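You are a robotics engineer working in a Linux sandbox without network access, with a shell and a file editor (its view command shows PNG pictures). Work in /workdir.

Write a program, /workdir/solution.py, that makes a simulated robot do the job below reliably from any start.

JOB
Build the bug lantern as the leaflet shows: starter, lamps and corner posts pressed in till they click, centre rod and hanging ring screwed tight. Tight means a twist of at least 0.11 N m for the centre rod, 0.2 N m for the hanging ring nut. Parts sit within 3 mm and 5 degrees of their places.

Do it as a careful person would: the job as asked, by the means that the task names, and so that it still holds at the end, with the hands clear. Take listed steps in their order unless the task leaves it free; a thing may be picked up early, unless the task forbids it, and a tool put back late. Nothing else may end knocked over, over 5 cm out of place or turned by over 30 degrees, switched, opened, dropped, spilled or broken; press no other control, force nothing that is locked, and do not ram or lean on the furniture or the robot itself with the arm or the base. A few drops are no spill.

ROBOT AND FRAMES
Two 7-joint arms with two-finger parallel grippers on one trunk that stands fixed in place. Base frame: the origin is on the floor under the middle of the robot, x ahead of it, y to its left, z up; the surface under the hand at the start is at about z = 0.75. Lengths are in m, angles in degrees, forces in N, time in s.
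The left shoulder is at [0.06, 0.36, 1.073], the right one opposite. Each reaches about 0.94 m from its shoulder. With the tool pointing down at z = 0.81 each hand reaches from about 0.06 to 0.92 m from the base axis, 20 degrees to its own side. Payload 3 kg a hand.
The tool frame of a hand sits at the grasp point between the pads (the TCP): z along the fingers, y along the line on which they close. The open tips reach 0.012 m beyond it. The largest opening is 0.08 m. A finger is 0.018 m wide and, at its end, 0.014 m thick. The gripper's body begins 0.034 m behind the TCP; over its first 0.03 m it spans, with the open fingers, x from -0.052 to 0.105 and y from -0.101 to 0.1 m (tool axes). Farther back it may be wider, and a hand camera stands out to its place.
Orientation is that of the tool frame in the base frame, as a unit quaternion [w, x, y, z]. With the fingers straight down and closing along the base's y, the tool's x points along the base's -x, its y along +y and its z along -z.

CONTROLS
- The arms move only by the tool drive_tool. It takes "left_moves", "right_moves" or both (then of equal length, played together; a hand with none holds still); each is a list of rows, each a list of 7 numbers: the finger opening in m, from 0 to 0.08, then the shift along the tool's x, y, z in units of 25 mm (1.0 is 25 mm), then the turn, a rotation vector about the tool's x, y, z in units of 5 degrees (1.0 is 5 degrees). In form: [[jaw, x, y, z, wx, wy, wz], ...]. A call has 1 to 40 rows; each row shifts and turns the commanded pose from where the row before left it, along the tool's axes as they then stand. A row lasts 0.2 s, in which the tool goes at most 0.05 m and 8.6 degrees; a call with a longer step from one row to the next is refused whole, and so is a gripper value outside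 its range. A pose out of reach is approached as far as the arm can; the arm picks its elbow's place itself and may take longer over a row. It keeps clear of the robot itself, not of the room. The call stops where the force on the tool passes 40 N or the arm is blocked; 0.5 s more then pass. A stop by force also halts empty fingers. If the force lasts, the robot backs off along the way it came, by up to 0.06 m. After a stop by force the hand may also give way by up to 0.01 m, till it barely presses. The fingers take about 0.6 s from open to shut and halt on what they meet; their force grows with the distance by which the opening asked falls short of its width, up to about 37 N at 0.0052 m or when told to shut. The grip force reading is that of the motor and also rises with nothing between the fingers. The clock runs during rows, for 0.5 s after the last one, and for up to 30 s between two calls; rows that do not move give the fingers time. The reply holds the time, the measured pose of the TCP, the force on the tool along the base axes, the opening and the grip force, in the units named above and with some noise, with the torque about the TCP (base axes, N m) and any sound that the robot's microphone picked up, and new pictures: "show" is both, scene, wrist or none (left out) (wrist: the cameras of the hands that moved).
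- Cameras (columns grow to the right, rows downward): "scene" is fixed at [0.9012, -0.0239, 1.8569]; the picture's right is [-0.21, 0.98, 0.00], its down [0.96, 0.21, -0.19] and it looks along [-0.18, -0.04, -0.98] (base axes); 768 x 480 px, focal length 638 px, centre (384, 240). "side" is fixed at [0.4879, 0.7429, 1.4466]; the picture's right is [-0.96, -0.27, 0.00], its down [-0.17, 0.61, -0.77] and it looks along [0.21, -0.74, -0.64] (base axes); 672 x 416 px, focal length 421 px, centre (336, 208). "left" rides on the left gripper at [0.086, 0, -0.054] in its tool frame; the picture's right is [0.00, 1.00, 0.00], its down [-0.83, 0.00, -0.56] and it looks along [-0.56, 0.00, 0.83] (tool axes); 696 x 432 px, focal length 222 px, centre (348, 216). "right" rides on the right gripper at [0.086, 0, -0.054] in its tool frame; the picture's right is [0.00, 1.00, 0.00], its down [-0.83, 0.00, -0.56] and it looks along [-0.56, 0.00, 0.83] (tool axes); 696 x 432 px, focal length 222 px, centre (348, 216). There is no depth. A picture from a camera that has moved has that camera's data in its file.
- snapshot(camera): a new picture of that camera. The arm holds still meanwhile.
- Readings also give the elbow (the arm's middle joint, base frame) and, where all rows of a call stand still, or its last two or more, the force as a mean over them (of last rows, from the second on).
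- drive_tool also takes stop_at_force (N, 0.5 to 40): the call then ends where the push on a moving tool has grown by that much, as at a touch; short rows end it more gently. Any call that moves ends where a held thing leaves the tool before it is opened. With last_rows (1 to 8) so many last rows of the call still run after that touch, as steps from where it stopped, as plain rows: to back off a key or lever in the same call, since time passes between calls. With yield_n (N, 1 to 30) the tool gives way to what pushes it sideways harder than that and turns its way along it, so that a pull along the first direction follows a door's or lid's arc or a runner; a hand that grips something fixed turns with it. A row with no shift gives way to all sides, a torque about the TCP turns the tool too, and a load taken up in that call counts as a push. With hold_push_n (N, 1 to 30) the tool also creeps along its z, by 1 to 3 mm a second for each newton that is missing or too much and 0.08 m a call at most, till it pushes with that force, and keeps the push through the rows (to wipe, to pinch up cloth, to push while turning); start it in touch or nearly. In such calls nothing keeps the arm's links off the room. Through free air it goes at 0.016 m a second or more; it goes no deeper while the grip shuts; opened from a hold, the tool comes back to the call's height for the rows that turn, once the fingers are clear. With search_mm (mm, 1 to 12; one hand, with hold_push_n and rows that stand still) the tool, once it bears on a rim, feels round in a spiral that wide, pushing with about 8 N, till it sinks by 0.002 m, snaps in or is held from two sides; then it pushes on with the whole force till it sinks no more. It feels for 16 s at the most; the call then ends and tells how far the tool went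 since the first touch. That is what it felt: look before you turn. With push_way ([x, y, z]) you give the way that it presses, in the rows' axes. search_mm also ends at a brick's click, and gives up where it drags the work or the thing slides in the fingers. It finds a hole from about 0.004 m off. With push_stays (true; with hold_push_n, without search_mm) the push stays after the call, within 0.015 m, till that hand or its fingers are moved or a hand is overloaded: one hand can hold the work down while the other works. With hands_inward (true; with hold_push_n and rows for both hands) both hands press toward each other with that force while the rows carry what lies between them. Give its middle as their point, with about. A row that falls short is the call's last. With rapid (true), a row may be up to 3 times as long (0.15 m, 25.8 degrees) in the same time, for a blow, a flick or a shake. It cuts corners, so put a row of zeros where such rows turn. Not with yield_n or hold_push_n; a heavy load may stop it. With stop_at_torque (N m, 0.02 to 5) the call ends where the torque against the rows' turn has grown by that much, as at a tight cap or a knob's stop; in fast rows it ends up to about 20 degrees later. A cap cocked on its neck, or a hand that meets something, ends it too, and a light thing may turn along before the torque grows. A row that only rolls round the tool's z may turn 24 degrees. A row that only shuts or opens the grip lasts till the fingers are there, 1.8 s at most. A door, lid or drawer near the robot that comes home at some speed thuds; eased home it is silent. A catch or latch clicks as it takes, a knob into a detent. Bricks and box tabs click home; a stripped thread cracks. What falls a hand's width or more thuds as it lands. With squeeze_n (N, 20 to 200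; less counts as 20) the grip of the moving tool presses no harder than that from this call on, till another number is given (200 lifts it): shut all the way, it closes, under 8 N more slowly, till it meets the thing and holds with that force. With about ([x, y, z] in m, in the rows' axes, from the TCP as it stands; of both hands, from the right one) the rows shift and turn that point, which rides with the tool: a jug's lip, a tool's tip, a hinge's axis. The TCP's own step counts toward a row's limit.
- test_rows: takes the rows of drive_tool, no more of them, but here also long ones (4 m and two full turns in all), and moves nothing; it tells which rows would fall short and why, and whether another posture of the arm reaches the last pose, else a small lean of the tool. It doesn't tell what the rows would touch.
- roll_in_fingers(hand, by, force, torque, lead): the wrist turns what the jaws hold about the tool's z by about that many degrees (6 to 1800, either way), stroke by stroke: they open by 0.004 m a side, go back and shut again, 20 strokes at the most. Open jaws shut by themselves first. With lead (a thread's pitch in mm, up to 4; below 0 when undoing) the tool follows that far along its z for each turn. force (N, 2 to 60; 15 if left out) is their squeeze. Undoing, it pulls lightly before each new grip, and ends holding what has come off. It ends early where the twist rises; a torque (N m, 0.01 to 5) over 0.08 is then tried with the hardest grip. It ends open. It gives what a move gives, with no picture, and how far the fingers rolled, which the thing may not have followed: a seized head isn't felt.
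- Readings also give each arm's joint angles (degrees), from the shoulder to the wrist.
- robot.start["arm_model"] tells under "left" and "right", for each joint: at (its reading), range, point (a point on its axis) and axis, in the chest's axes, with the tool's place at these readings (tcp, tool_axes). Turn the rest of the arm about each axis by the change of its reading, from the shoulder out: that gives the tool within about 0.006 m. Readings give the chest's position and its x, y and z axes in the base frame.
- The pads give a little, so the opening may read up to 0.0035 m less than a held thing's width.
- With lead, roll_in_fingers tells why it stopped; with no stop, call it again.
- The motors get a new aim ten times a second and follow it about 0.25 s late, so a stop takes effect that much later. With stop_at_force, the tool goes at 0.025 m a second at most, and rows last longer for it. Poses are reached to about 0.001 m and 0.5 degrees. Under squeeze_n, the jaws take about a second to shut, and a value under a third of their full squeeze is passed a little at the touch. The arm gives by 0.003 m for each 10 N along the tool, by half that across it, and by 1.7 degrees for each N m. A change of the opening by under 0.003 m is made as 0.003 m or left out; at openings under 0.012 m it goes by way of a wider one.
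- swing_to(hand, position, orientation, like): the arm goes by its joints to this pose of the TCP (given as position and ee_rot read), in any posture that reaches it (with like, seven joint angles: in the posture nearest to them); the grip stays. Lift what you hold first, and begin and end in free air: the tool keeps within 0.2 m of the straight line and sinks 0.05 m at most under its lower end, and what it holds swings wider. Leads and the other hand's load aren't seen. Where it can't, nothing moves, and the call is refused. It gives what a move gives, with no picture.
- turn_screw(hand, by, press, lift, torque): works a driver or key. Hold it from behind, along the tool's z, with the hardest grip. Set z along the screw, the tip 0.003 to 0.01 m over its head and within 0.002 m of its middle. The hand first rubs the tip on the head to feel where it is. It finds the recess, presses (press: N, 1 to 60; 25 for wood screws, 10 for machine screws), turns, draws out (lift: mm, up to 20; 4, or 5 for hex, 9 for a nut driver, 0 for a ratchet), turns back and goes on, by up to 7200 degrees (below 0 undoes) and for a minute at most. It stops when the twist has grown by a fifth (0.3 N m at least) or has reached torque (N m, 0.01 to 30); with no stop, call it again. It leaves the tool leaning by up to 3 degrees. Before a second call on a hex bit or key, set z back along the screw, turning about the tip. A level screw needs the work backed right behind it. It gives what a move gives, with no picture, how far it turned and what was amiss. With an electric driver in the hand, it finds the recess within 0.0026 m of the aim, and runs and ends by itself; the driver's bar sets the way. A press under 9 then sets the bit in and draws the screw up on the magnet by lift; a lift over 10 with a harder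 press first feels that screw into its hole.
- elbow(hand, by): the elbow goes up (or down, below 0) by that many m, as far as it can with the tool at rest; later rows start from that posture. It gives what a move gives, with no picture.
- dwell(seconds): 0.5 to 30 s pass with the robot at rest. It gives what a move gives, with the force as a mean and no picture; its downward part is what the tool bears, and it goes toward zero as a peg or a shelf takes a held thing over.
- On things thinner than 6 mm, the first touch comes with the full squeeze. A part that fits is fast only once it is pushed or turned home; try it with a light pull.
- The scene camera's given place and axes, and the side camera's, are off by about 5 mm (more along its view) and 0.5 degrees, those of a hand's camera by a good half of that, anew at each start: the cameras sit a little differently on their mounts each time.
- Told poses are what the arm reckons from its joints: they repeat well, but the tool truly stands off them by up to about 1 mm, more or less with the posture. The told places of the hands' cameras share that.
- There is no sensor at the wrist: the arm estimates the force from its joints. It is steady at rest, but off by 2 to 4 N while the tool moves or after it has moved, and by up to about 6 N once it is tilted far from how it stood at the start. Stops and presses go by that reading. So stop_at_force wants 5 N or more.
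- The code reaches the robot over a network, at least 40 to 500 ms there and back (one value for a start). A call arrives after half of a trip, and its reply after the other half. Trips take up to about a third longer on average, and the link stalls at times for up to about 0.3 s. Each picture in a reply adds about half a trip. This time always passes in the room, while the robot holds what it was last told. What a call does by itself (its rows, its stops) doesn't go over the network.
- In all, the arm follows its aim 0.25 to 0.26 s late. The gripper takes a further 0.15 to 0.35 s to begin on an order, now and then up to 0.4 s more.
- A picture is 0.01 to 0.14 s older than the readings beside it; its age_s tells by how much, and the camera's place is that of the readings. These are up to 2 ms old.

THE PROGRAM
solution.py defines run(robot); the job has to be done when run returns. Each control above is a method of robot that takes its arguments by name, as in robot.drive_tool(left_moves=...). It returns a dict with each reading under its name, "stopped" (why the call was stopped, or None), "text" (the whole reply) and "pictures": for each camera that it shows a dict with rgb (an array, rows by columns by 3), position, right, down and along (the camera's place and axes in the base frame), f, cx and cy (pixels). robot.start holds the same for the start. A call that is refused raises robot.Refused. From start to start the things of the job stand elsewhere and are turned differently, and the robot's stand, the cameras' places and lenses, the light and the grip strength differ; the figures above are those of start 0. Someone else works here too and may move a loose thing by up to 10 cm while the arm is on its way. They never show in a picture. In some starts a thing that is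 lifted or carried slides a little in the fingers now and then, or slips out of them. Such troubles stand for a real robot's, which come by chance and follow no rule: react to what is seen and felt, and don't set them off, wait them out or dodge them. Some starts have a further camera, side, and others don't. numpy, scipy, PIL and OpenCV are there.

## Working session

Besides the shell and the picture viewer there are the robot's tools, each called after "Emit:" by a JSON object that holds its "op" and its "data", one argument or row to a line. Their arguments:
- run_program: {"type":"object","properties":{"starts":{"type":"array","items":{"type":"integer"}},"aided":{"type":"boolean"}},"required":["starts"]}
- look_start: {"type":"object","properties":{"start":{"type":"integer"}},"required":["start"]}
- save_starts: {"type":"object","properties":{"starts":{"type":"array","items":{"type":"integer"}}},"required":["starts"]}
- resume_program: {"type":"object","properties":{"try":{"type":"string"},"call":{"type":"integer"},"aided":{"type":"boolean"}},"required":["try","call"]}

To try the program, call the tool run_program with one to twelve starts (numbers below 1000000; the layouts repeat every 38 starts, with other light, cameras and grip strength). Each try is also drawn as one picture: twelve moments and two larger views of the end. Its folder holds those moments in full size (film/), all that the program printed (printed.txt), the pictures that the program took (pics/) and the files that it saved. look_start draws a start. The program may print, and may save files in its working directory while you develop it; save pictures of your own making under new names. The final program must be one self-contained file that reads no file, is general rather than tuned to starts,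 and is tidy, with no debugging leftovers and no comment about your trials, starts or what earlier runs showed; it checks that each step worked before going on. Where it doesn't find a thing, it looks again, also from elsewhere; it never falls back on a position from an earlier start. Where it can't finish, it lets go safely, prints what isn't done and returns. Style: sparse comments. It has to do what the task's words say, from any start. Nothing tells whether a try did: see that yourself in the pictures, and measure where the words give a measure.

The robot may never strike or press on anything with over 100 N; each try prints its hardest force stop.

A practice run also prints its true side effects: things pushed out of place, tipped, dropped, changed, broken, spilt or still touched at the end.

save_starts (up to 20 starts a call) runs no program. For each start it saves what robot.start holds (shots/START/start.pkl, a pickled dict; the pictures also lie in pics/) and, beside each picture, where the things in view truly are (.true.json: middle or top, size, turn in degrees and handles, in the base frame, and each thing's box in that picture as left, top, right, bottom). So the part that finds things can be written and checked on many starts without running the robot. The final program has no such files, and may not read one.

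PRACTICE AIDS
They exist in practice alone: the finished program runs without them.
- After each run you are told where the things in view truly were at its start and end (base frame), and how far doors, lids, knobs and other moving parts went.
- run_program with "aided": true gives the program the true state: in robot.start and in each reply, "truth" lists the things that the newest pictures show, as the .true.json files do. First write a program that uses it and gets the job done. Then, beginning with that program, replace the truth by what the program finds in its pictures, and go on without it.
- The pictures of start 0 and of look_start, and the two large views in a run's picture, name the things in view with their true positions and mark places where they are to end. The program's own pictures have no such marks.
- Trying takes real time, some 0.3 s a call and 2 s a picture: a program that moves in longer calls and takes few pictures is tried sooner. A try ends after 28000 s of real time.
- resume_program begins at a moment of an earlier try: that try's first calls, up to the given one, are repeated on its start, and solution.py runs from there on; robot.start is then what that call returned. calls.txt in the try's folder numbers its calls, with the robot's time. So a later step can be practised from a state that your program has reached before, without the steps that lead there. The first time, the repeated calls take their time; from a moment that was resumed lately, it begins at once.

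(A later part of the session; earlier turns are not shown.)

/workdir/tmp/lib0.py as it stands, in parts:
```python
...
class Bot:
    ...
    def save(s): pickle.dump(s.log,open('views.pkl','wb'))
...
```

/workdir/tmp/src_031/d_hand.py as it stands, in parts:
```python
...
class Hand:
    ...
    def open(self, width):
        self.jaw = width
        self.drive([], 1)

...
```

View /workdir/runs/031_start1052/film.png

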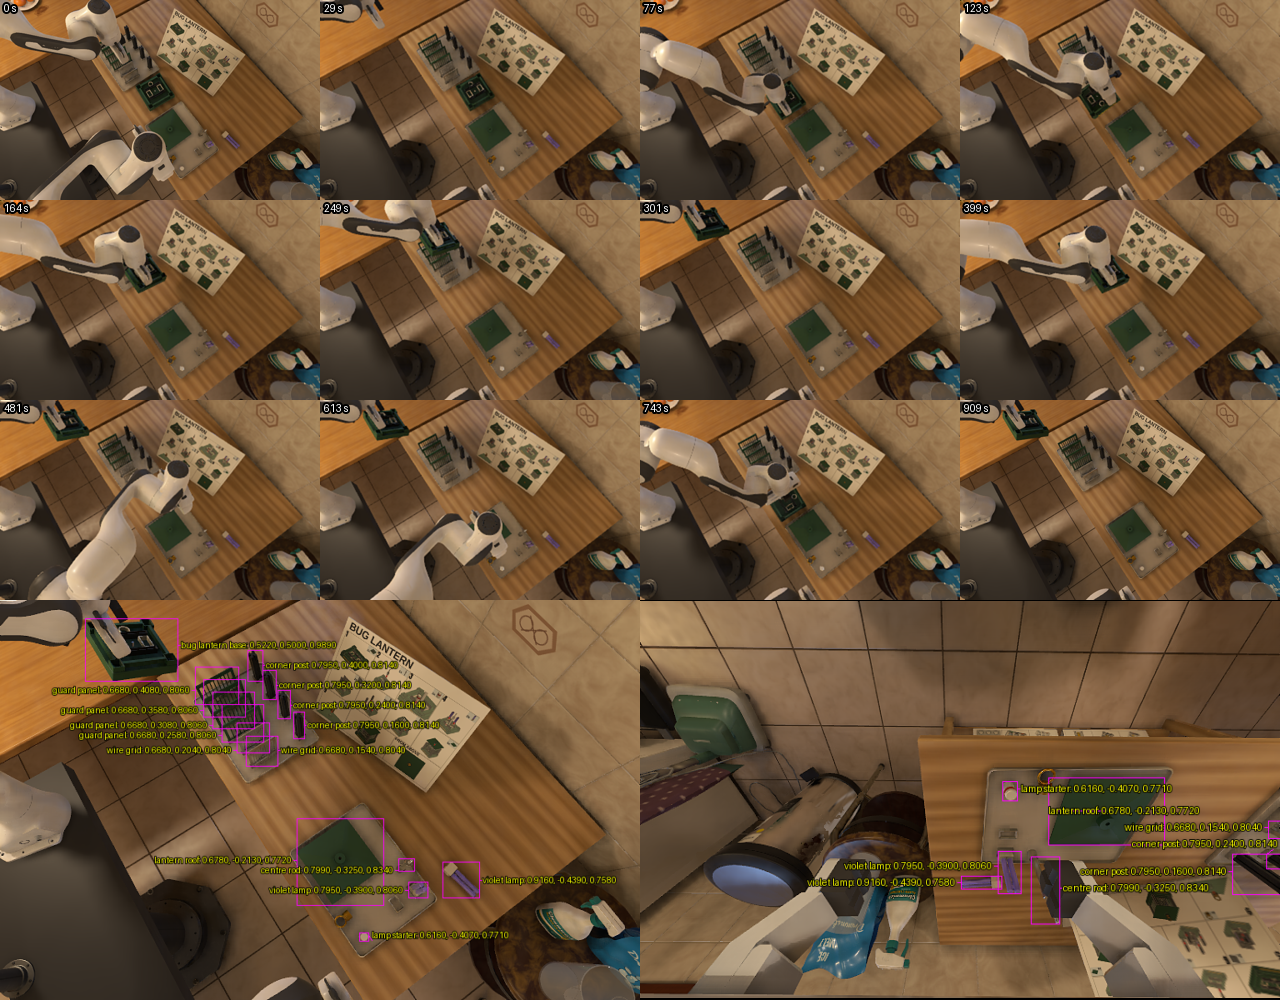

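View /workdir/runs/031_start1058/film.png

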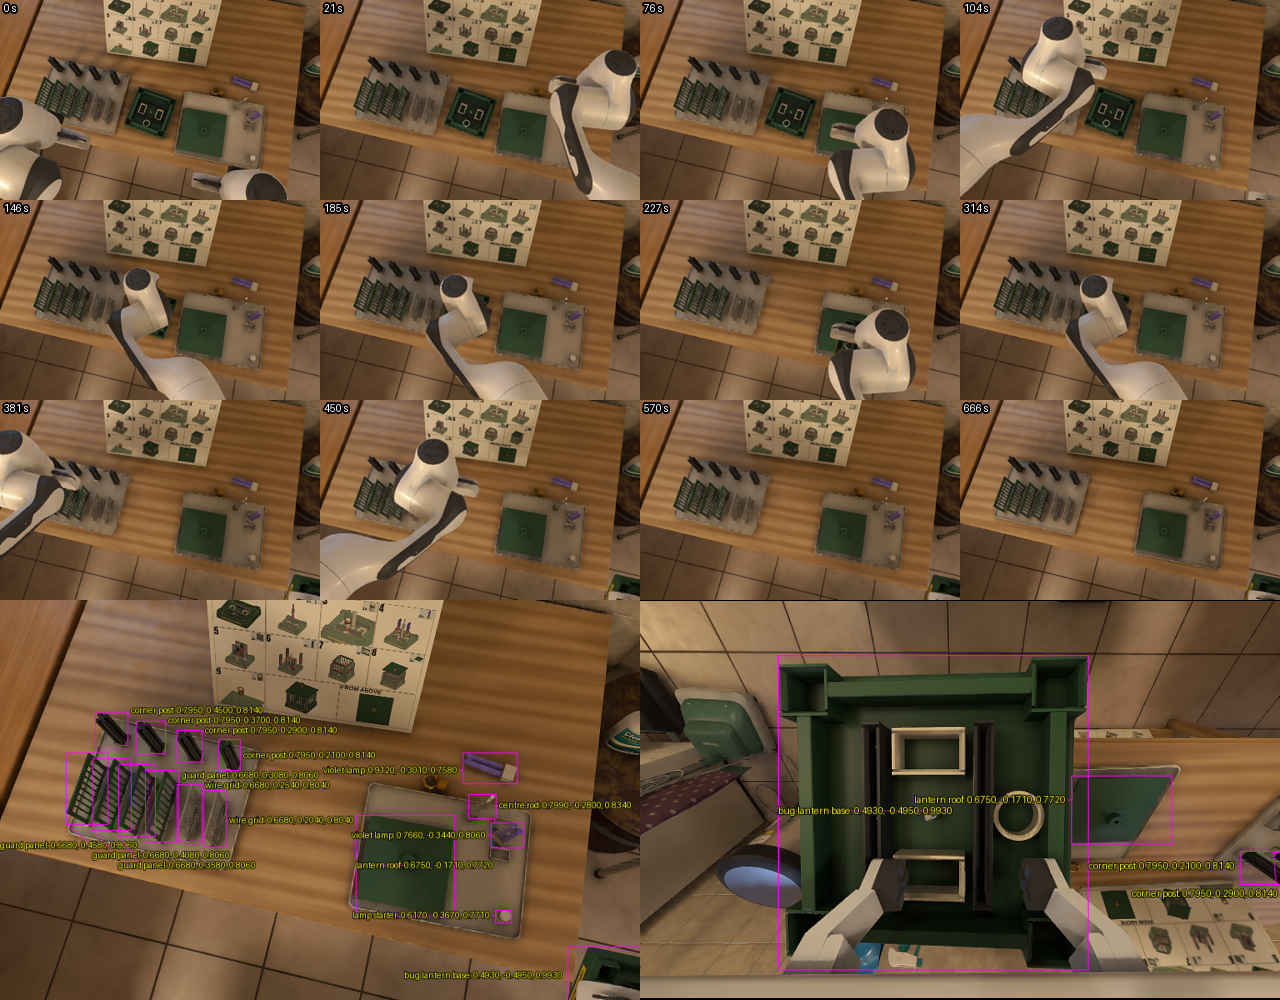

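```bash
cd /workdir; cat runs/031_start1052/calls.txt | head -70 | tr '\n' ';'; echo; echo; cat runs/031_start1058/calls.txt | head -90 | tr '\n' ';'; echo; grep -n "def " src/f_job.py src/e_*.py
```

```text
1 4.0 s drive_tool;2 4.2 s snapshot;3 7.0 s drive_tool;4 7.2 s snapshot;5 10.6 s drive_tool;6 10.8 s snapshot;7 15.2 s drive_tool;8 17.8 s drive_tool;9 18.1 s snapshot;10 20.8 s drive_tool;11 21.1 s snapshot;12 24.4 s drive_tool;13 24.7 s snapshot;14 29.4 s drive_tool;15 65.2 s drive_tool;16 65.4 s snapshot;17 66.0 s test_rows;18 66.9 s drive_tool;19 67.9 s drive_tool;20 70.5 s drive_tool;21 72.3 s drive_tool;22 73.7 s drive_tool;23 76.7 s drive_tool;24 82.5 s drive_tool;25 84.9 s drive_tool;26 86.6 s drive_tool;27 97.7 s drive_tool;28 101.5 s drive_tool;29 101.8 s snapshot;30 108.9 s drive_tool;31 109.2 s snapshot;32 123.1 s drive_tool;33 123.3 s snapshot;34 132.8 s drive_tool;35 139.1 s drive_tool;36 139.4 s snapshot;37 155.0 s drive_tool;38 155.3 s snapshot;39 164.1 s drive_tool;40 164.3 s snapshot;41 178.0 s drive_tool;42 178.2 s snapshot;43 181.6 s drive_tool;44 181.9 s snapshot;45 185.9 s drive_tool;46 186.2 s snapshot;47 194.3 s drive_tool;48 200.0 s drive_tool;49 200.2 s snapshot;50 203.6 s drive_tool;51 203.9 s snapshot;52 211.9 s drive_tool;53 212.2 s snapshot;54 217.9 s drive_tool;55 248.6 s drive_tool;56 248.9 s snapshot;57 252.5 s drive_tool;58 252.8 s snapshot;59 263.1 s drive_tool;60 263.4 s snapshot;61 268.8 s drive_tool;62 275.0 s drive_tool;63 275.3 s snapshot;64 278.9 s drive_tool;65 279.1 s snapshot;66 283.0 s drive_tool;67 283.2 s snapshot;68 289.0 s drive_tool;69 301.0 s drive_tool;70 302.9 s drive_tool;

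1 4.7 s drive_tool;2 4.8 s snapshot;3 7.4 s drive_tool;4 7.6 s snapshot;5 10.7 s drive_tool;6 10.9 s snapshot;7 15.2 s drive_tool;8 17.9 s drive_tool;9 18.1 s snapshot;10 20.7 s drive_tool;11 20.8 s snapshot;12 23.8 s drive_tool;13 23.9 s snapshot;14 28.5 s drive_tool;15 61.8 s drive_tool;16 61.9 s snapshot;17 64.5 s drive_tool;18 64.6 s snapshot;19 67.8 s drive_tool;20 68.0 s snapshot;21 72.1 s drive_tool;22 75.6 s drive_tool;23 75.8 s snapshot;24 78.3 s drive_tool;25 78.6 s snapshot;26 81.7 s drive_tool;27 81.9 s snapshot;28 86.5 s drive_tool;29 98.6 s drive_tool;30 98.7 s snapshot;31 101.1 s drive_tool;32 101.3 s snapshot;33 104.3 s drive_tool;34 104.4 s snapshot;35 108.6 s drive_tool;36 112.1 s drive_tool;37 112.2 s snapshot;38 114.6 s drive_tool;39 114.8 s snapshot;40 117.7 s drive_tool;41 117.9 s snapshot;42 122.0 s drive_tool;43 145.8 s drive_tool;44 145.9 s snapshot;45 146.8 s test_rows;46 147.6 s drive_tool;47 148.7 s drive_tool;48 151.1 s drive_tool;49 152.7 s drive_tool;50 154.0 s drive_tool;51 155.5 s drive_tool;52 161.6 s drive_tool;53 163.1 s drive_tool;54 164.1 s drive_tool;55 165.2 s drive_tool;56 172.3 s drive_tool;57 172.5 s snapshot;58 177.7 s drive_tool;59 177.9 s snapshot;60 180.0 s drive_tool;61 180.2 s snapshot;62 185.1 s drive_tool;63 185.3 s snapshot;64 194.3 s drive_tool;65 199.6 s drive_tool;66 199.7 s snapshot;67 202.3 s drive_tool;68 202.5 s snapshot;69 213.6 s drive_tool;70 213.7 s snapshot;71 216.3 s drive_tool;72 216.4 s snapshot;73 219.6 s drive_tool;74 219.8 s snapshot;75 224.0 s drive_tool;76 227.5 s drive_tool;77 227.7 s snapshot;78 230.4 s drive_tool;79 230.6 s snapshot;80 233.8 s drive_tool;81 233.9 s snapshot;82 238.5 s drive_tool;83 254.3 s drive_tool;84 254.5 s snapshot;85 256.9 s drive_tool;86 257.0 s snapshot;87 260.0 s drive_tool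;88 260.2 s snapshot;89 264.4 s drive_tool;90 267.9 s drive_tool;
src/f_job.py:14:def around(pose):
src/f_job.py:20:    def __init__(self, robot):
src/f_job.py:28:    def all(self, name):
src/f_job.py:33:    def whole(self, thing):
src/f_job.py:41:    def look(self, hand):
src/f_job.py:47:    def refit(self, thing, views):
src/f_job.py:58:    def refit_trays(self, thing, views):
src/f_job.py:66:    def showing(self, part, views):
src/f_job.py:78:    def right_way_up(thing, pose):
src/f_job.py:86:    def right_way_round(self, pose, views):
src/f_job.py:95:    def seek(self, thing, views, region=AREA, least=CREDIT, tries=3):
src/f_job.py:122:    def look_from(self, hand, x, y, height=240, way=-X):
src/f_job.py:129:    def look_round(self, offset=0.0):
src/f_job.py:137:    def survey(self):
src/f_job.py:162:    def tune(self, hand):
src/f_job.py:172:    def look_about(self, hand, thing):
src/f_job.py:177:    def find(self, thing, least=CREDIT):
src/f_job.py:189:    def require(self, thing):
src/f_job.py:194:    def look_again(self, part):
src/f_job.py:207:    def confirm(self, thing, views):
src/f_job.py:220:    def sight(self, hand, views):
src/f_job.py:236:    def register(self, view, thing):
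src/f_job.py:243:    def measure(self, hand, watcher, holder):
src/f_job.py:259:    def travel(self, hand, goal):
src/f_job.py:272:    def park(self, hand):
src/f_job.py:277:    def watcher(self, worker, goals):
src/f_job.py:284:        def drawback(stand):
src/f_job.py:304:    def hover(self, hand, part, grip):
src/f_job.py:310:    def approach(self, hand, part, grip):
src/f_job.py:319:    def shut_on(hand, grip):
src/f_job.py:326:    def pinch(self, hand, part, grip):
src/f_job.py:342:    def take(hand, part, grip, goal):
src/f_job.py:348:    def seize(self, hand, part, grip):
src/f_job.py:367:    def hand_over(self, giver, grip, pose):
src/f_job.py:394:    def drag(self, hand, part, grip):
src/f_job.py:417:    def let_go(self, hand, holder=None):
src/f_job.py:422:    def lay_down(self, hand):
src/f_job.py:446:    def line_up(self, hand, watcher, placing):
src/f_job.py:466:    def enter(hand, goal, placing, fastening):
src/f_job.py:486:    def turn_over(self, hand):
src/f_job.py:492:    def insert(self, hand, placing):
src/f_job.py:519:    def centre_on(self, hand, part):
src/f_job.py:528:    def run_down(self, hand, part, span):
src/f_job.py:544:    def snug(hand, part, span):
src/f_job.py:558:    def tighten(self, part):
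src/f_job.py:581:    def draw_in_base(self):
src/f_job.py:604:    def put_in(self, hand, holder):
src/f_job.py:611:    def carry_on(self, hand):
src/f_job.py:621:    def advance(self, name):
src/f_job.py:641:    def take_stock(self):
src/f_job.py:652:    def persist(self, step, done=lambda: True, setbacks=14):
src/f_job.py:668:    def build(self):
src/f_job.py:678:    def withdraw(self):
src/f_job.py:690:def run(robot):
src/e_plan.py:27:    def pose(self):
src/e_plan.py:31:    def known(self):
src/e_plan.py:35:    def tight(self):
src/e_plan.py:40:    def put(self, pose, holder=None):
src/e_plan.py:54:    def at(self, pose):
src/e_plan.py:59:    def opening(self):
src/e_plan.py:63:    def release(self):
src/e_plan.py:77:def hand_volume(gap):
src/e_plan.py:84:def room(points, tool, gap, most=12.0):
src/e_plan.py:95:def headroom(tool, gap):
src/e_plan.py:101:def pointing(target, way, lean):
src/e_plan.py:106:def dragged(tool, move):
src/e_plan.py:111:def all_grips(kind, pose=UP):
src/e_plan.py:119:def rims(shape, pose):
src/e_plan.py:129:def scoop(edge, span, depth, askew, roll):
src/e_plan.py:140:def standing(kind, grip, leeway):
src/e_plan.py:152:def apart_on(kind, held, grip):
src/e_plan.py:160:def end_grips(kind):
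src/e_plan.py:167:def partners(kind, held, grips):
src/e_plan.py:179:    def __init__(self, hands, things):
src/e_plan.py:183:    def other(self, hand):
src/e_plan.py:186:    def bodies(self, *without):
src/e_plan.py:189:    def has_failed(self, hand, pose):
src/e_plan.py:194:    def strain(self, hand, tools, gaps, points, stroke=0.0, lean=64.0):
src/e_plan.py:222:    def floor(part, pose):
src/e_plan.py:225:    def reaches(self, part, skews=(18, -18, 30, -30)):
src/e_plan.py:242:    def passable(self, hand, part, grips):
src/e_plan.py:249:    def scoops(self, hand, part):
src/e_plan.py:268:    def shoves(self, hand, part):
src/e_plan.py:293:    def touches(part):
src/e_plan.py:307:    def drags(self, hand, part):
src/e_plan.py:315:        def hardship(T):
src/e_plan.py:349:    def ranked(self, hand, grips, part, stroke=0.0, lift=0.0):
src/e_plan.py:357:    def picks(self, hand, part):
src/e_plan.py:361:    def vacancies(self, kind, holder):
src/e_plan.py:367:    def placings(self, hand, part, grips, holder, seats=None):
src/e_plan.py:388:    def seatable(self, hand, part):
src/e_plan.py:394:    def prospects(self, hand, part, grips):
src/e_plan.py:396:        def cost(grip, seat, slot):
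src/e_plan.py:413:    def meeting(self, giver):
src/e_plan.py:431:    def choose_pick(self, parts):
src/e_plan.py:440:    def ground(self, point, margin=0.0):
src/e_plan.py:445:    def grounded(self, thing, pose, within=5.0, tilt=8.0):
src/e_plan.py:456:    def free_places(self, hand, rest, points):
src/e_plan.py:478:    def laying(self, hand):
src/e_plan.py:492:    def wrench(self, part, spot, leans, spans):
src/e_plan.py:508:    def arm_room(self, hand, poses, joints, stance=None):
src/e_plan.py:523:    def route(self, hand, goal, berth=35.0):
```

```bash
cd /workdir; sed -n 255,445p src/f_job.py; sed -n 578,700p src/f_job.py
```

```text
            self.sight(hand, [own] + side)

    # ------------------------------------------------------------ moving

    def travel(self, hand, goal):
        path = self.route(hand, goal)
        for blocker in (self.other(hand), hand, self.other(hand)):
            if path is None:
                self.park(blocker)
                path = self.route(hand, goal)
        if path is None:
            self.failed.append((hand, goal))
            raise Setback(f'the {hand.name} hand has no free way')
        hand.move(*path, still=2)
        if apart(hand.pose, goal)[0] > 6:
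            hand.swing(goal)

    def park(self, hand):
        path = self.route(hand, pointing([500, self.middle / 2 + hand.side * 500, TABLE + 290], -X, 0), 0.0)
        if path:
            hand.move(*path)

    def watcher(self, worker, goals):
        """Brings the other hand's camera to where it sees the lantern from the side. Returns that hand, or None."""
        hand, centre = self.other(worker), self.base.pose[:3, 3]
        ways = [apply(turn(Z, -hand.side * angle), -X) for angle in (60, 85, 35, 110)]
        stands = [pointing(centre + r * way + 200 * Z, way, 30) for r in (230, 290) for way in ways]
        work, crosswise = worker.arm.solve(np.array(goals), worker.joints)[0], unit(goals[0][:2, 1])

        def drawback(stand):
            offset = (stand[:3, 3] - centre)[:2]
            away = apart(stand, hand.pose)[0] > 25
            return 0.5 / (abs(unit(offset) @ crosswise) + 0.2) + np.linalg.norm(offset) / 200 + 0.3 * away

        for stand in sorted(stands, key=drawback):
            joints, miss = hand.arm.solve(stand[None])
            if miss[0] < 1 and self.arm_room(worker, goals, work, (stand, joints[0])) > 35:
                if apart(stand, hand.pose)[0] < 25:
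                    return hand
                path = self.route(hand, stand)
                if path:
                    hand.jaw = 80
                    hand.move(*path, still=2)
                    return hand
        self.park(hand)
        return None

    # ------------------------------------------------------------ taking

    def hover(self, hand, part, grip):
        over = above(grip.at(part.pose), HOVER)
        hand.jaw = 80 if room(skin_of(self.bodies()), over, 80) > 8 else grip.opening
        self.travel(hand, over)
        return self.look(hand)

    def approach(self, hand, part, grip):
        log_pick(self, hand, part, grip)  # dev
        views = [self.hover(hand, part, grip)]
        if part.holder is None and track(self.whole(part), part.pose, views, self.bodies(part))[1] < GOOD + 0.05:
            views = self.look_about(hand, part) + [self.hover(hand, part, grip)]
        self.refit_trays(part, views)
        self.confirm(part, views)

    @staticmethod
    def shut_on(hand, grip):
        """Shuts the jaws. Returns whether they stand as far apart as the part is wide."""
        with contextlib.suppress(Setback):
            hand.open(0)
        width = grip.spot.width
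        return max(0.55 * width, width - 4.2) < hand.gap < width + 1.8 + abs(grip.skew) / 6

    def pinch(self, hand, part, grip):
        """Takes a fallen plate by an edge and swings it up. Unless it then lies flat in the jaws, it is set back."""
        stages = [part.pose @ stage for stage in grip.path[1:]]
        hand.move(stages[0], stride=6)
        self.shut_on(hand, grip)
        if hand.gap < 1.2:
            return False
        with contextlib.suppress(Setback):
            hand.move(*stages[1:], above(stages[-1], 10), stride=6, still=2)
        note('  pinched', hand.gap)  # dev
        if hand.gap > 5:
            hand.move(*stages[::-1], stride=6, stop_at_force=12)
            return False
        return hand.gap > 1.2

    @staticmethod
    def take(hand, part, grip, goal):
        error = twist(untwist(inv(hand.pose) @ goal) * [1, 0, 1, 0, 1, 0])
        hand.source, hand.taken, hand.missed = part.pose, error @ inv(grip.tool), False
        hand.part, hand.grip = part, Grip(inv(hand.taken), grip.spot, 0.0)
        part.place, part.holder, part.fallen = hand.taken, hand, False

    def seize(self, hand, part, grip):
        goal, name = grip.at(part.pose), part.kind.name
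        if not any(self.ranked(hand, [grip], part, lift=lift) for lift in (0, 2)):
            raise Setback(f'the {name} lies otherwise than it seemed to')
        self.failed.append((hand, goal))
        if hand.falls_short([above(goal, 45), goal]):
            raise Setback(f'the {name} is out of reach')
        hand.open(grip.opening)
        hand.move(above(goal, 45))
        arrived = hand.lower(goal, 0, 2.5, 8) < 2.5
        if not (arrived and (self.pinch(hand, part, grip) if grip.path else self.shut_on(hand, grip))):
            note('bad grip', hand.jaw, hand.gap)  # dev
            hand.open(grip.opening)
            hand.lift(HOVER)
            self.look_again(part)
            raise Setback(f'the jaws missed the {name}')
        self.failed.pop()
        self.take(hand, part, grip, hand.pose if grip.path else goal)

    def hand_over(self, giver, grip, pose):
        taker, part, back = self.other(giver), giver.part, shift(0, 0, -90)
        note('HAND OVER', part.kind.name, giver.name, grip_text(grip), brief(pose))  # dev
        self.travel(giver, pose @ giver.grip.tool)
        self.sight(giver, [self.look(giver)])
        taker.jaw, path = 80, self.route(taker, part.pose @ grip.tool @ back, 15)
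        self.failed.append((taker, pose @ grip.tool))
        if path is None:
            raise Setback(f'the {taker.name} hand has no free way')
        taker.move(*path, still=2)
        self.sight(giver, [self.look(giver), self.look(taker)])
        goal = part.pose @ grip.tool
        if not apart_on(part.kind, giver.grip, grip):
            raise Setback(f'the {part.kind.name} has shifted in the fingers')
        taker.open(grip.opening)
        taker.move(goal @ shift(0, 0, -35))
        if taker.move(goal, stop_at_force=10) or not self.shut_on(taker, grip):
            taker.open(grip.opening)
            taker.move(goal @ back)
            raise Setback(f'the {taker.name} hand missed the {part.kind.name}')
        self.failed.pop()
        self.take(taker, part, grip, goal)
        taker.source, giver.part = giver.source, None
        giver.open(giver.grip.opening)
        giver.move(giver.pose @ back)
        self.park(giver)

    def drag(self, hand, part, grip):
        goal = grip.at(part.pose)
        stages, rack = dragged(goal, grip.drag), self.rack.pose
        hand.open(grip.opening)
        hand.move(above(goal, 45 if grip.path else 20))
        if not grip.path:
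            hand.lower(goal, 12, 0)
            pressing = above(hand.pose, -BEARING)
            hand.move(pressing, *[T @ pressing for T in stages], stride=5)
            hand.move(shift(-30 * unit(hand.pose[:2, 2]), 70) @ hand.pose)
        elif hand.lower(goal, 0, 2.5, 8) < 2.5:
            hand.move(part.pose @ grip.path[-1], stop_at_force=12)
            hand.move(shift(-4 * unit(np.array(grip.drag))) @ hand.pose)
            hand.lift(70)
        else:
            hand.lift(70)
            self.failed.append((hand, goal))
        part.put(stages[-1] @ part.pose)
        note('DRAGGED', np.round(grip.drag), versus(part.kind, part.pose))  # dev
        self.require(part)
        if apart(rack, self.rack.pose)[0] > 20:
            raise Impasse(f'the rack slides along with the {part.kind.name}')

    def let_go(self, hand, holder=None):
        hand.part.put(hand.part.pose, holder)
        hand.part = None
        hand.open(hand.grip.release)

    def lay_down(self, hand):
        """Moves the held part to a resting place from which it is easier to take."""
        part = hand.part
        hand.lift(max(0, 30 + self.floor(part, hand.source) - self.floor(part, part.pose)))
        self.sight(hand, [self.look(hand)])
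        pose = self.laying(hand)
        if pose is None:
            self.failed.clear()
            raise Setback(f'there is no place to lay the {part.kind.name}')
        goal = pose @ hand.grip.tool
        note('LAY', part.kind.name, brief(pose))  # dev
        self.travel(hand, above(goal, 25))
        self.sight(hand, [self.look(hand)])
        goal = pose @ hand.grip.tool
        hand.move(above(goal, 12))
        hand.lower(goal, 0, 3)
        self.let_go(hand)
        part.put(self.grounded(part, pose, 100, 30))
        hand.open(hand.grip.opening)
        hand.lift(60)
        self.require(part)

    # ------------------------------------------------------------ fitting

            part.place = above(part.kind.seats[0], -sunk) @ turn(Z, yaw_of(part.place))
            hand.lift(45)

    def draw_in_base(self):
        """Moves the base to the near end of the gap between the trays, where both hands reach all of it."""
        middle = (self.rack.pose[:3, 3] + self.tray.pose[:3, 3]) / 2
        pose = self.base.pose
        goal = shift(middle[0] - 55, middle[1], pose[2, 3]) @ turn(Z, 90 * round(yaw_of(pose) / 90))
        hands = self.hands if np.linalg.norm((goal - pose)[:2, 3]) > 20 else ()
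        ways = [(hand, g) for hand in hands for g in self.picks(hand, self.base)]
        if not ways:
            return
        hand, grip = min(ways, key=lambda way: way[1].cost)
        self.approach(hand, self.base, grip)
        self.seize(hand, self.base, grip)
        end = goal @ inv(self.base.place)
        try:
            hand.lift(4)
            hand.move(shift((hand.pose - end)[0, 3], 0, 3) @ end, above(end, 3), stride=12, still=2)
            hand.lower(end, 2, 2)
        finally:
            self.let_go(hand)
            self.base.put(self.grounded(self.base, self.base.pose))
            hand.lift(60)
        self.confirm(self.base, [self.look(hand)])

    def put_in(self, hand, holder):
        """Sets the held part into the base or the rack. Returns whether there was a way to."""
        placing, = self.placings(hand, hand.part, [hand.grip], holder)
        if placing:
            self.insert(hand, placing)
        return bool(placing)

    def carry_on(self, hand):
        """Fits the held part, or moves it on to where it is easier to take."""
        if not self.put_in(hand, self.base):
            kind = hand.part.kind
            meeting = (kind.long or standing(kind, hand.grip, 7) is None) and self.meeting(hand)
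            if meeting:
                self.hand_over(hand, *meeting)
            elif not self.put_in(hand, self.rack):
                self.lay_down(hand)

    def advance(self, name):
        """Takes the next step toward fitting the parts of this name."""
        parts = [part for part in self.all(name) if not part.done]
        for hand in self.hands:
            if hand.part:
                return self.carry_on(hand)
        if parts[0].holder is self.base:
            return self.tighten(parts[0])
        if not any(part.known for part in parts):
            self.require(parts[0])
        way = self.choose_pick([part for part in parts if part.known])
        if way is None:
            self.failed.clear()
            for part in [part for part in parts if part.holder is None] or parts[:1]:
                self.look_again(part)
            raise Setback(f'there is no way to take the {name}')
        part, hand, grip = way
        self.approach(hand, part, grip)
        (self.drag if grip.drag else self.seize)(hand, part, grip)

    def take_stock(self):
        """After a setback: looks for what has left the fingers."""
        for hand in self.hands:
            hand.drive([], 2)
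            part = hand.part
            if part and hand.gap < 1.2:
                part.put(part.pose)
                hand.part, part.fallen = None, True
                hand.open(30)
                self.require(part)

    def persist(self, step, done=lambda: True, setbacks=14):
        for _ in range(40):
            try:
                if self.shaken:
                    self.take_stock()
                    self.shaken = False
                step()
                if done():
                    return
            except (Setback, self.robot.Refused) as setback:
                note(f'SETBACK: {setback}')  # dev
                self.shaken, setbacks = True, setbacks - (4 if isinstance(setback, Impasse) else 1)
                if setbacks <= 0:
                    raise
        raise Setback('a step does not come to an end')

    def build(self):
        self.persist(self.survey, setbacks=6)
        self.persist(self.draw_in_base)
        for hand in self.hands:
            self.persist(lambda: self.tune(hand))
        for name, count in STEPS.items():
            self.persist(self.draw_in_base)
            for left in reversed(range(count)):
                self.persist(lambda: self.advance(name), lambda: sum(not part.done for part in self.all(name)) <= left)

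    def withdraw(self):
        for hand in self.hands:
            with contextlib.suppress(Setback, self.robot.Refused):
                if hand.part and not self.put_in(hand, self.rack):
                    self.lay_down(hand)
            with contextlib.suppress(Setback, self.robot.Refused):
                if hand.part:
                    hand.lower(above(hand.pose, TABLE + 15 - hand.pose[2, 3]), 0, 3)
                    self.let_go(hand)
                self.park(hand)


def run(robot):
    job = Job(robot)
    try:
        job.build()
    except (Setback, robot.Refused) as setback:
        undone = [part.kind.name for part in job.parts if not part.done]
        print(f'Stopped: {setback}. Not fitted: {", ".join(undone)}.')
    job.withdraw()
```

```bash
cd /workdir; cat src/d_*.py | sed -n 1,330p
```

```text
# ---------------------------------------------------------------- arms and hands

class Setback(Exception):
    """A step did not go as planned."""


class Impasse(Setback):
    """A setback that is not worth many more tries."""


class Arm:
    """One arm's kinematics, for many postures at once."""

    def __init__(self, start, name):
        model = start['arm_model'][name]
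        chest = frame(1000 * np.array(start['chest position']), *start['chest axes'])
        self.zero = np.array(model['at'], float)
        self.points = apply(chest, 1000 * np.array(model['point']))
        self.axes = unit(np.array(model['axis']) @ chest[:3, :3].T)
        self.tool = chest @ frame(1000 * np.array(model['tcp']), *model['tool_axes'])
        self.low, self.high = (np.array(model['range']) + [9, -9]).T
        self.low[3] = 34

    def forward(self, joints):
        """The tool's pose, and a point and the direction of each joint's axis."""
        R, t, points, axes = np.tile(np.eye(3), (len(joints), 1, 1)), np.zeros((len(joints), 3)), [], []
        for p, a, angle in zip(self.points, self.axes, np.radians(joints - self.zero).T[:, :, None, None]):
            points.append(R @ p + t)
            axes.append(R @ a)
            K = np.cross(np.eye(3), a)
            R = R @ (np.eye(3) + np.sin(angle) * K + (1 - np.cos(angle)) * K @ K)
            t = points[-1] - R @ p
        T = np.tile(np.eye(4), (len(joints), 1, 1))
        T[:, :3, :3], T[:, :3, 3] = R, t
        return T @ self.tool, np.stack(points, 1), np.stack(axes, 1)

    def guess(self, goals):
        reach = goals[:, :3, 3] - 200 * goals[:, :3, 2] - self.points[0]
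        joints = np.tile([0.0, 30, 0, 80, 0, 70, 0], (len(goals), 1))
        joints[:, 0] = np.degrees(np.arctan2(reach[:, 1], reach[:, 0])) * np.sign(self.axes[0, 2])
        T, _, axes = self.forward(joints)
        rest = Rotation.from_matrix(goals[:, :3, :3] @ T[:, :3, :3].transpose(0, 2, 1)).as_quat()
        roll = 2 * np.degrees(np.arctan2((rest[:, :3] * axes[:, 6]).sum(1), rest[:, 3]))
        middle = (self.low[6] + self.high[6]) / 2
        joints[:, 6] = np.clip(middle + wrap(roll - middle), self.low[6], self.high[6])
        return joints

    def solve(self, goals, joints=None):
        """Joint angles for the goals, and by how much the tool then misses each."""
        joints = self.guess(goals) if joints is None else np.tile(joints, (len(goals), 1))
        for _ in range(30):
            T, points, axes = self.forward(joints)
            swing = Rotation.from_matrix(goals[:, :3, :3] @ T[:, :3, :3].transpose(0, 2, 1)).as_rotvec()
            error = np.hstack([goals[:, :3, 3] - T[:, :3, 3], 300 * swing])
            if abs(error).max() < 0.05:
                break
            J = np.concatenate([np.cross(axes, T[:, None, :3, 3] - points), 300 * axes], 2)
            for _ in range(2):
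                pull = np.linalg.solve(J.transpose(0, 2, 1) @ J + 100 * np.eye(6), error[..., None])
                step = np.degrees(J @ pull)[..., 0]
                J = J * ~((joints <= self.low) & (step < 0) | (joints >= self.high) & (step > 0))[..., None]
            step /= np.maximum(1, abs(step).max(1, keepdims=True) / 15)
            joints = np.clip(joints + step, self.low, self.high)
        return joints, np.linalg.norm(error, axis=1)

    def knuckles(self, joints):
        """Middles of balls of radius LINK that cover the wrist and the forearm."""
        T, points, axes = self.forward(joints)
        wrist, back = points[:, 5], unit(points[:, 3] - points[:, 5])
        balls = [wrist + d * back + s * axes[:, 5] for d in (0, 90, 180, 280) for s in (-40, 40)]
        return np.stack(balls + [(wrist + T[:, :3, 3] - 207 * T[:, :3, 2]) / 2], 1)


class Hand:
    def __init__(self, robot, name):
        self.robot, self.name, self.side = robot, name, 1 if name == 'left' else -1
        self.arm, self.camera, self.jaw = Arm(robot.start, name), Camera(), 80.0
        self.part = self.grip = self.source = self.taken = None
        self.clicks, self.missed = 0, False
        self.read(robot.start)

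    def read(self, reply):
        w, x, y, z = reply[self.name + '_ee_rot']
        axes = Rotation.from_quat([x, y, z, w]).as_matrix().T
        self.pose = frame(1000 * np.array(reply[self.name + '_position']), *axes)
        self.joints = np.array(reply[self.name + '_joint angles'])
        self.gap = 1000 * reply[self.name + '_finger_gap']
        self.force = np.array(reply[self.name + '_wrist_force'])
        self.torque = np.array(reply[self.name + '_torque'])
        self.stopped = reply['stopped'] or ''
        self.clicks += 'snap' in str(reply.get('heard'))

    def rows(self, poses, stride=45.0):
        rows, here = [], self.pose
        for goal in poses:
            d = untwist(inv(here) @ goal)
            count = int(max(np.linalg.norm(d[:3]) / stride, np.linalg.norm(d[3:]) / 8.2)) + 1
            rows += [np.r_[d[:3] @ turn(d[3:], k / count)[:3, :3], d[3:]] / count for k in range(count)]
            here = goal
        return rows

    def scaled(self, rows):
        jaw = min(float(self.jaw), 80) / 1000
        return {self.name + '_moves': [[jaw, *(row / [25, 25, 25, 5, 5, 5]).tolist()] for row in rows]}

    def drive(self, rows, still=0, **options):
        """Plays the rows. Returns whether a stop that was asked for ended them."""
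        rows = list(rows) + [np.zeros(6)] * still
        for first in range(0, len(rows), 40):
            self.read(self.robot.drive_tool(**self.scaled(rows[first:first + 40]), **options))
            if 'left the tool' in self.stopped or (self.stopped and not options):
                raise Setback(f'the {self.name} hand {self.stopped}')
            if self.stopped:
                return True
        return False

    def move(self, *poses, stride=45.0, still=0, **options):
        return self.drive(self.rows(poses, stride), still, **options)

    def lift(self, height):
        self.move(above(self.pose, height), still=2)

    def roll(self, angle):
        count = int(abs(angle) / 23) + 1
        self.drive([np.r_[np.zeros(5), angle / count]] * count)

    def lower(self, goal, beyond, slack, force=6):
        """Comes down to the goal or until something bears. Returns how far above the goal it ended."""
        for _ in range(4):
            before = self.pose[2, 3]
            stopped = self.move(above(goal, -beyond), stop_at_force=force)
            if not stopped or self.pose[2, 3] - goal[2, 3] < slack or before - self.pose[2, 3] < 1:
                break
        return self.pose[2, 3] - goal[2, 3]

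    def feel(self):
        """Feels round for the opening that the held part stands over."""
        self.drive([], 6, hold_push_n=9, search_mm=5, push_way=(-self.pose[2, :3]).tolist())

    def press(self, clicks, idle):
        """Pushes straight down, giving way sideways, until there has been a further click."""
        start, pushed = self.pose[:3, 3], np.zeros(3)
        while self.clicks == clicks and pushed[2] > -45:
            spare = 39 - np.linalg.norm(self.force)
            step = np.r_[np.clip(0.15 * (self.force - idle)[:2], -1, 1), -9 if spare < 2 else -min(3, spare / 2.5)]
            pushed += step
            if self.move(shift(step) @ self.pose, stop_at_force=40):
                return
        self.move(shift(self.pose[:3, 3] - start - pushed) @ self.pose)

    def tug(self):
        """Whether the held part stays where it is under a light pull."""
        self.drive([], 2)
        before = self.pose[2, 3]
        self.lift(4)
        rise = self.pose[2, 3] - before
        note('  tug', round(rise, 2))  # dev
        self.lift(-4)
        return rise < 1.5

    def swing(self, goal):
        x, y, z, w = Rotation.from_matrix(goal[:3, :3]).as_quat().tolist()
        position, like = (goal[:3, 3] / 1000).tolist(), self.arm.solve(goal[None])[0][0].tolist()
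        self.read(self.robot.swing_to(hand=self.name, position=position, orientation=[w, x, y, z], like=like))
        self.drive([], 2)

    def falls_short(self, poses):
        rows = self.rows(poses)
        return len(rows) <= 40 and 'short by' in self.robot.test_rows(**self.scaled(rows))['text']

    def open(self, width):
        self.jaw = width
        self.drive([], 1)

    def look(self):
        view = View(self.robot.snapshot(camera=self.name)['pictures'][self.name], self.camera, self.gap)
        self.pose = view.tool
        return view

    def bodies(self):
        return [(BODY, self.pose)] + finger_bodies(self.pose, self.gap)
```

```bash
cd /workdir; python3 - <<'E'
from PIL import Image, ImageDraw
import glob
L=[('1052','016'),('1052','029'),('1052','031'),('1058','044'),('1058','057'),('1058','059')]
ims=[]
for s,n in L:
    f=glob.glob(f'runs/031_start{s}/pics/{n}_*.png')[0]
    im=Image.open(f).convert('RGB'); ImageDraw.Draw(im).text((5,5),f[9:],fill=(255,255,0)); ims.append(im)
W,H=ims[0].size
o=Image.new('RGB',(2*W,3*H))
for i,im in enumerate(ims): o.paste(im,((i//3)*W,(i%3)*H))
o.save('tmp/chk.png')
E
```

```text
Traceback (most recent call last):
  File "<stdin>", line 6, in <module>
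IndexError: list index out of range
```

View /workdir/tmp/chk.png

```text
The path /workdir/tmp/chk.png does not exist. Please provide a valid path.
```

```bash
cd /workdir; ls runs/031_start1052/pics | grep png | head -24 | tr '\n' ' '; echo; ls runs/031_start1058/pics | grep png | head -40| tr '\n' ' '; echo; grep -n "base" src/b_*.py src/c_*.py src/e_plan.py | head -60; sed -n 40,76p src/e_plan.py; sed -n 104,120p src/e_plan.py; sed -n 190,250p src/e_plan.py; sed -n 345,362p src/e_plan.py
```

```text
000_left.png 000_right.png 000_scene.png 000_side.png 002_left.png 005_left.png 007_left.png 011_right.png 014_right.png 016_right.png 021_left.png 038_left.png 041_left.png 044_left.png 048_left.png 051_left.png 054_left.png 057_left.png 059_left.png 061_left.png 065_right.png 067_right.png 070_right.png 074_left.png 
000_left.png 000_right.png 000_scene.png 000_side.png 002_left.png 005_left.png 007_left.png 011_right.png 014_right.png 016_right.png 021_left.png 023_left.png 026_left.png 030_right.png 032_right.png 035_right.png 039_left.png 041_left.png 044_left.png 048_right.png 050_right.png 052_right.png 057_right.png 073_right.png 075_right.png 077_right.png 080_right.png 084_left.png 086_left.png 089_left.png 091_left.png 093_left.png 097_right.png 099_right.png 101_right.png 105_left.png 107_left.png 109_left.png 113_right.png 115_right.png 
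src/b_shapes.py:43:def base_solids():
src/b_shapes.py:107:BASE = Shape(base_solids())
src/b_shapes.py:157:    seats: list = ()  # in the base's frame
src/b_shapes.py:190:    Kind('base', BASE, [UP], [UP], [Spot(x, 46.5, 67, HALVES) for x in (28, -28)]),
src/c_vision.py:436:def calibrate(views, base=None):
src/c_vision.py:437:    """Finds how a hand's camera sits on its mount, from the fingers and, if it is known, the base in its pictures."""
src/c_vision.py:446:        rows = [W @ untwist(inv(tool @ mount @ seen) @ (base @ moved if on_base else tool) @ local)
src/c_vision.py:447:                for on_base, (tool, seen, local, W) in terms]
src/c_vision.py:458:        if base is not None:
src/c_vision.py:459:            guesses = [fit(BASE, base, [view], [], sigma, base @ shift(0, 0, 35))
src/e_plan.py:107:    """The stages of a shift along x and y with a turn about the tool, as transforms in the base frame."""
src/e_plan.py:181:        self.base, self.rack, self.tray, self.leaflet, *self.parts = things
src/e_plan.py:363:        seats = kind.seats if holder is self.base else SLOTS.get((holder.kind.name, kind.name), ())
src/e_plan.py:368:        """For each grip, the easiest way to set the part into a free seat of the base or the rack, or None."""
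src/e_plan.py:381:        if holder is self.base:
src/e_plan.py:391:        costs = {g: g.cost + p.cost for g, p in zip(grips, self.placings(hand, part, grips, self.base)) if p}
src/e_plan.py:408:        seats = self.placings(hand, part, grips, self.base)
    def put(self, pose, holder=None):
        self.holder, self.place = holder, pose if holder is None else inv(holder.pose) @ pose


@dataclass(eq=False)
class Grip:
    tool: np.ndarray  # in the part's frame
    spot: Spot
    cost: float
    skew: float = 0.0  # the jaws come at the part turned by this, and square it up as they shut
    spare: float = 12.0  # how much wider than the part they stand
    path: tuple = ()  # eight poses that the tool goes through first
    drag: tuple = None  # x, y and angle by which the fingertips only slide the part along

    def at(self, pose):
        tool = pose @ (self.path[0] if self.path else self.tool)
        return spun(tool, tool[:3, 3], Z, self.skew) if self.skew else tool

    @property
    def opening(self):
        return min(80.0, self.spot.width + self.spare + abs(self.skew) / 2.5)

    @property
    def release(self):
        return self.spot.width + 6


@dataclass(eq=False)
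class Placing:
    """seat is the part's pose in the holder's frame; the hand lets go when the part is `early` mm above it."""
    holder: Thing
    seat: np.ndarray
    early: float
    cost: float


@functools.cache


def dragged(tool, move):
    """The stages of a shift along x and y with a turn about the tool, as transforms in the base frame."""
    return [shift(s * move[0], s * move[1], 0) @ spun(UP, tool[:3, 3], Z, s * move[2]) for s in np.arange(1, 9) / 8]


def all_grips(kind, pose=UP):
    level = np.cross(Z, pose[:3, 2]) @ pose[:3, :3]
    levelled = turn(Z, np.degrees(np.arctan2(level[1], level[0])) if np.linalg.norm(level) > 0.3 else 0)
    leans = [turn(Y, lean) @ turn(X, 180) for lean in (*range(-180, 180, 15), -127, -53, -10, 10, 53, 127)]
    return [Grip(shift(spot.x, 0, spot.z) @ (levelled if spot.spins is ROUND else UP) @ spin @ lean, spot, spot.cost)
            for spot in kind.spots for spin in spot.spins for lean in leans]


def rims(shape, pose):
    """For each edge of a plate: a frame at the middle of its underside, with y along the plate's upper normal and z
        """Whether the hand has come to grief at this pose, or over it."""
        return any(np.linalg.norm((T - pose)[:2, 3]) + apart(T, pose)[1] < 8 and -5 < (T - pose)[2, 3] < 130
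                   for h, T in self.failed if h is hand)

    def strain(self, hand, tools, gaps, points, stroke=0.0, lean=64.0):
        """How awkward each pose is for the hand, coming down from above; infinite where it cannot be done."""
        leans = angle_between(tools[:, :3, 2], -Z)
        costs, upright = np.full(len(tools), np.inf), np.flatnonzero(leans < lean)
        if not len(upright):
            return costs
        keys = np.c_[tools[upright].reshape(-1, 16), gaps[upright]].round(2) + 0.0
        _, first, back = np.unique(keys, axis=0, return_index=True, return_inverse=True)
        poses, gaps = tools[upright[first]], gaps[upright[first]]
        joints, miss = hand.arm.solve(poses)
        end, balls = joints[:, 6] - hand.side * stroke, hand.arm.knuckles(joints)
        nearness = cKDTree(points).query(balls, distance_upper_bound=LINK + 30)[0]
        links = np.minimum(nearness, balls[..., 2] - TABLE).min(1) - LINK
        margin = np.minimum(joints - hand.arm.low, hand.arm.high - joints)
        found = np.maximum(0, [15, 15, 15, 22, 15, 15, 15] - margin).sum(1) / 7
        found += abs(joints[:, 6] - hand.joints[6]) / 500 + np.maximum(0, -hand.side * poses[:, 1, 3] - 120) / 20
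        found[(miss > 1) | (links < 0) | (end < hand.arm.low[6]) | (end > hand.arm.high[6])] = np.inf
        near = points[np.linalg.norm(points[:, :2] - poses[:, :2, 3].mean(0), axis=1) < 330]
        for i in np.flatnonzero(found < np.inf):
            fingers, body = headroom(poses[i], gaps[i])
            free = 0.0 if fingers < 1 or self.has_failed(hand, poses[i]) else min(body, 12.0)
            for height in (0, 14, 40):
                free = room(near, above(poses[i], height), gaps[i], free) if free > 0.5 else free
            found[i] += 6 / (free + 0.5) + 12 / (links[i] + 4) if free > 0.5 else np.inf
        costs[upright] = found[back.ravel()] + leans[upright] / 30 + np.maximum(0, leans[upright] - 50) / 5
        return costs

    @staticmethod
    def floor(part, pose):
        return apply(pose, part.kind.shape.skin)[:, 2].min() - TABLE

    def reaches(self, part, skews=(18, -18, 30, -30)):
        """The grips on a resting part that come from above with level jaws and keep off its support."""
        pose, floor, grips = part.pose, self.floor(part, part.pose), []
        slant, extras = (0.3, (0, 4, 8, 11.5)) if part.fallen else (0.14, (0, 4))
        spares = (30,) * part.kind.plate + (12,) + (6,) * part.fallen
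        for grip in all_grips(part.kind.fallen if part.fallen else part.kind, pose):
            tool = pose @ grip.tool
            if tool[2, 2] < -0.45 and abs(tool[2, 1]) < slant:
                finger = headroom(tool, grip.opening)[0]
                lift = max(0, floor + 2.2 - finger)
                turns = (0, *skews) if grip.spot.amid and abs(pose[2, 2]) < 0.2 else (0,)
                variants = itertools.product(extras if finger < floor + 8 else (0,), turns, spares)
                grips += [Grip(inv(pose) @ above(tool, lift + extra), grip.spot,
                               grip.cost + extra ** 2 / 12 + (skew / 9) ** 2 + 3 * spares.index(spare), skew, spare)
                          for extra, skew, spare in variants if lift + extra < 15]
        return grips

    def passable(self, hand, part, grips):
        """Those of the grips for whose path the hand has room all the way."""
        grips = self.ranked(hand, grips, part)
        stages = np.reshape([part.pose @ T for g in grips for T in g.path[1::2]], (-1, 4, 4))
        costs = self.strain(hand, stages, np.repeat([g.opening for g in grips], 4), skin_of(self.bodies(part)))
        return [replace(g, cost=(g.cost + c) / 2 + 8) for g, c in zip(grips, costs.reshape(-1, 4).max(1)) if c < np.inf]

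    def scoops(self, hand, part):
        """Grips that begin with a finger slipped under an edge of a fallen plate. The other fingertip may catch
            ways += [replace(way, cost=way.cost + 100 - gain / 3)] if gain > 8 else []
        part.put(start)
        return ways

    def ranked(self, hand, grips, part, stroke=0.0, lift=0.0):
        """Those of the grips that the hand can take on the part, easiest first."""
        costs = self.strain(hand, np.reshape([g.at(above(part.pose, lift)) for g in grips], (-1, 4, 4)),
                            np.array([g.opening for g in grips]), skin_of(self.bodies()), stroke)
        others = skin_of(self.bodies(part))
        return sorted((replace(g, cost=g.cost + c) for g, c in zip(grips, costs)
                       if c < np.inf and room(others, g.at(part.pose), g.spot.width, 1) > 0), key=lambda g: g.cost)

    def picks(self, hand, part):
        grips = self.ranked(hand, self.reaches(part), part)
        return grips + self.scoops(hand, part) if part.fallen and part.kind.plate else grips

    def vacancies(self, kind, holder):
        """The free seats or slots for a part of this kind, in the holder's frame."""
```

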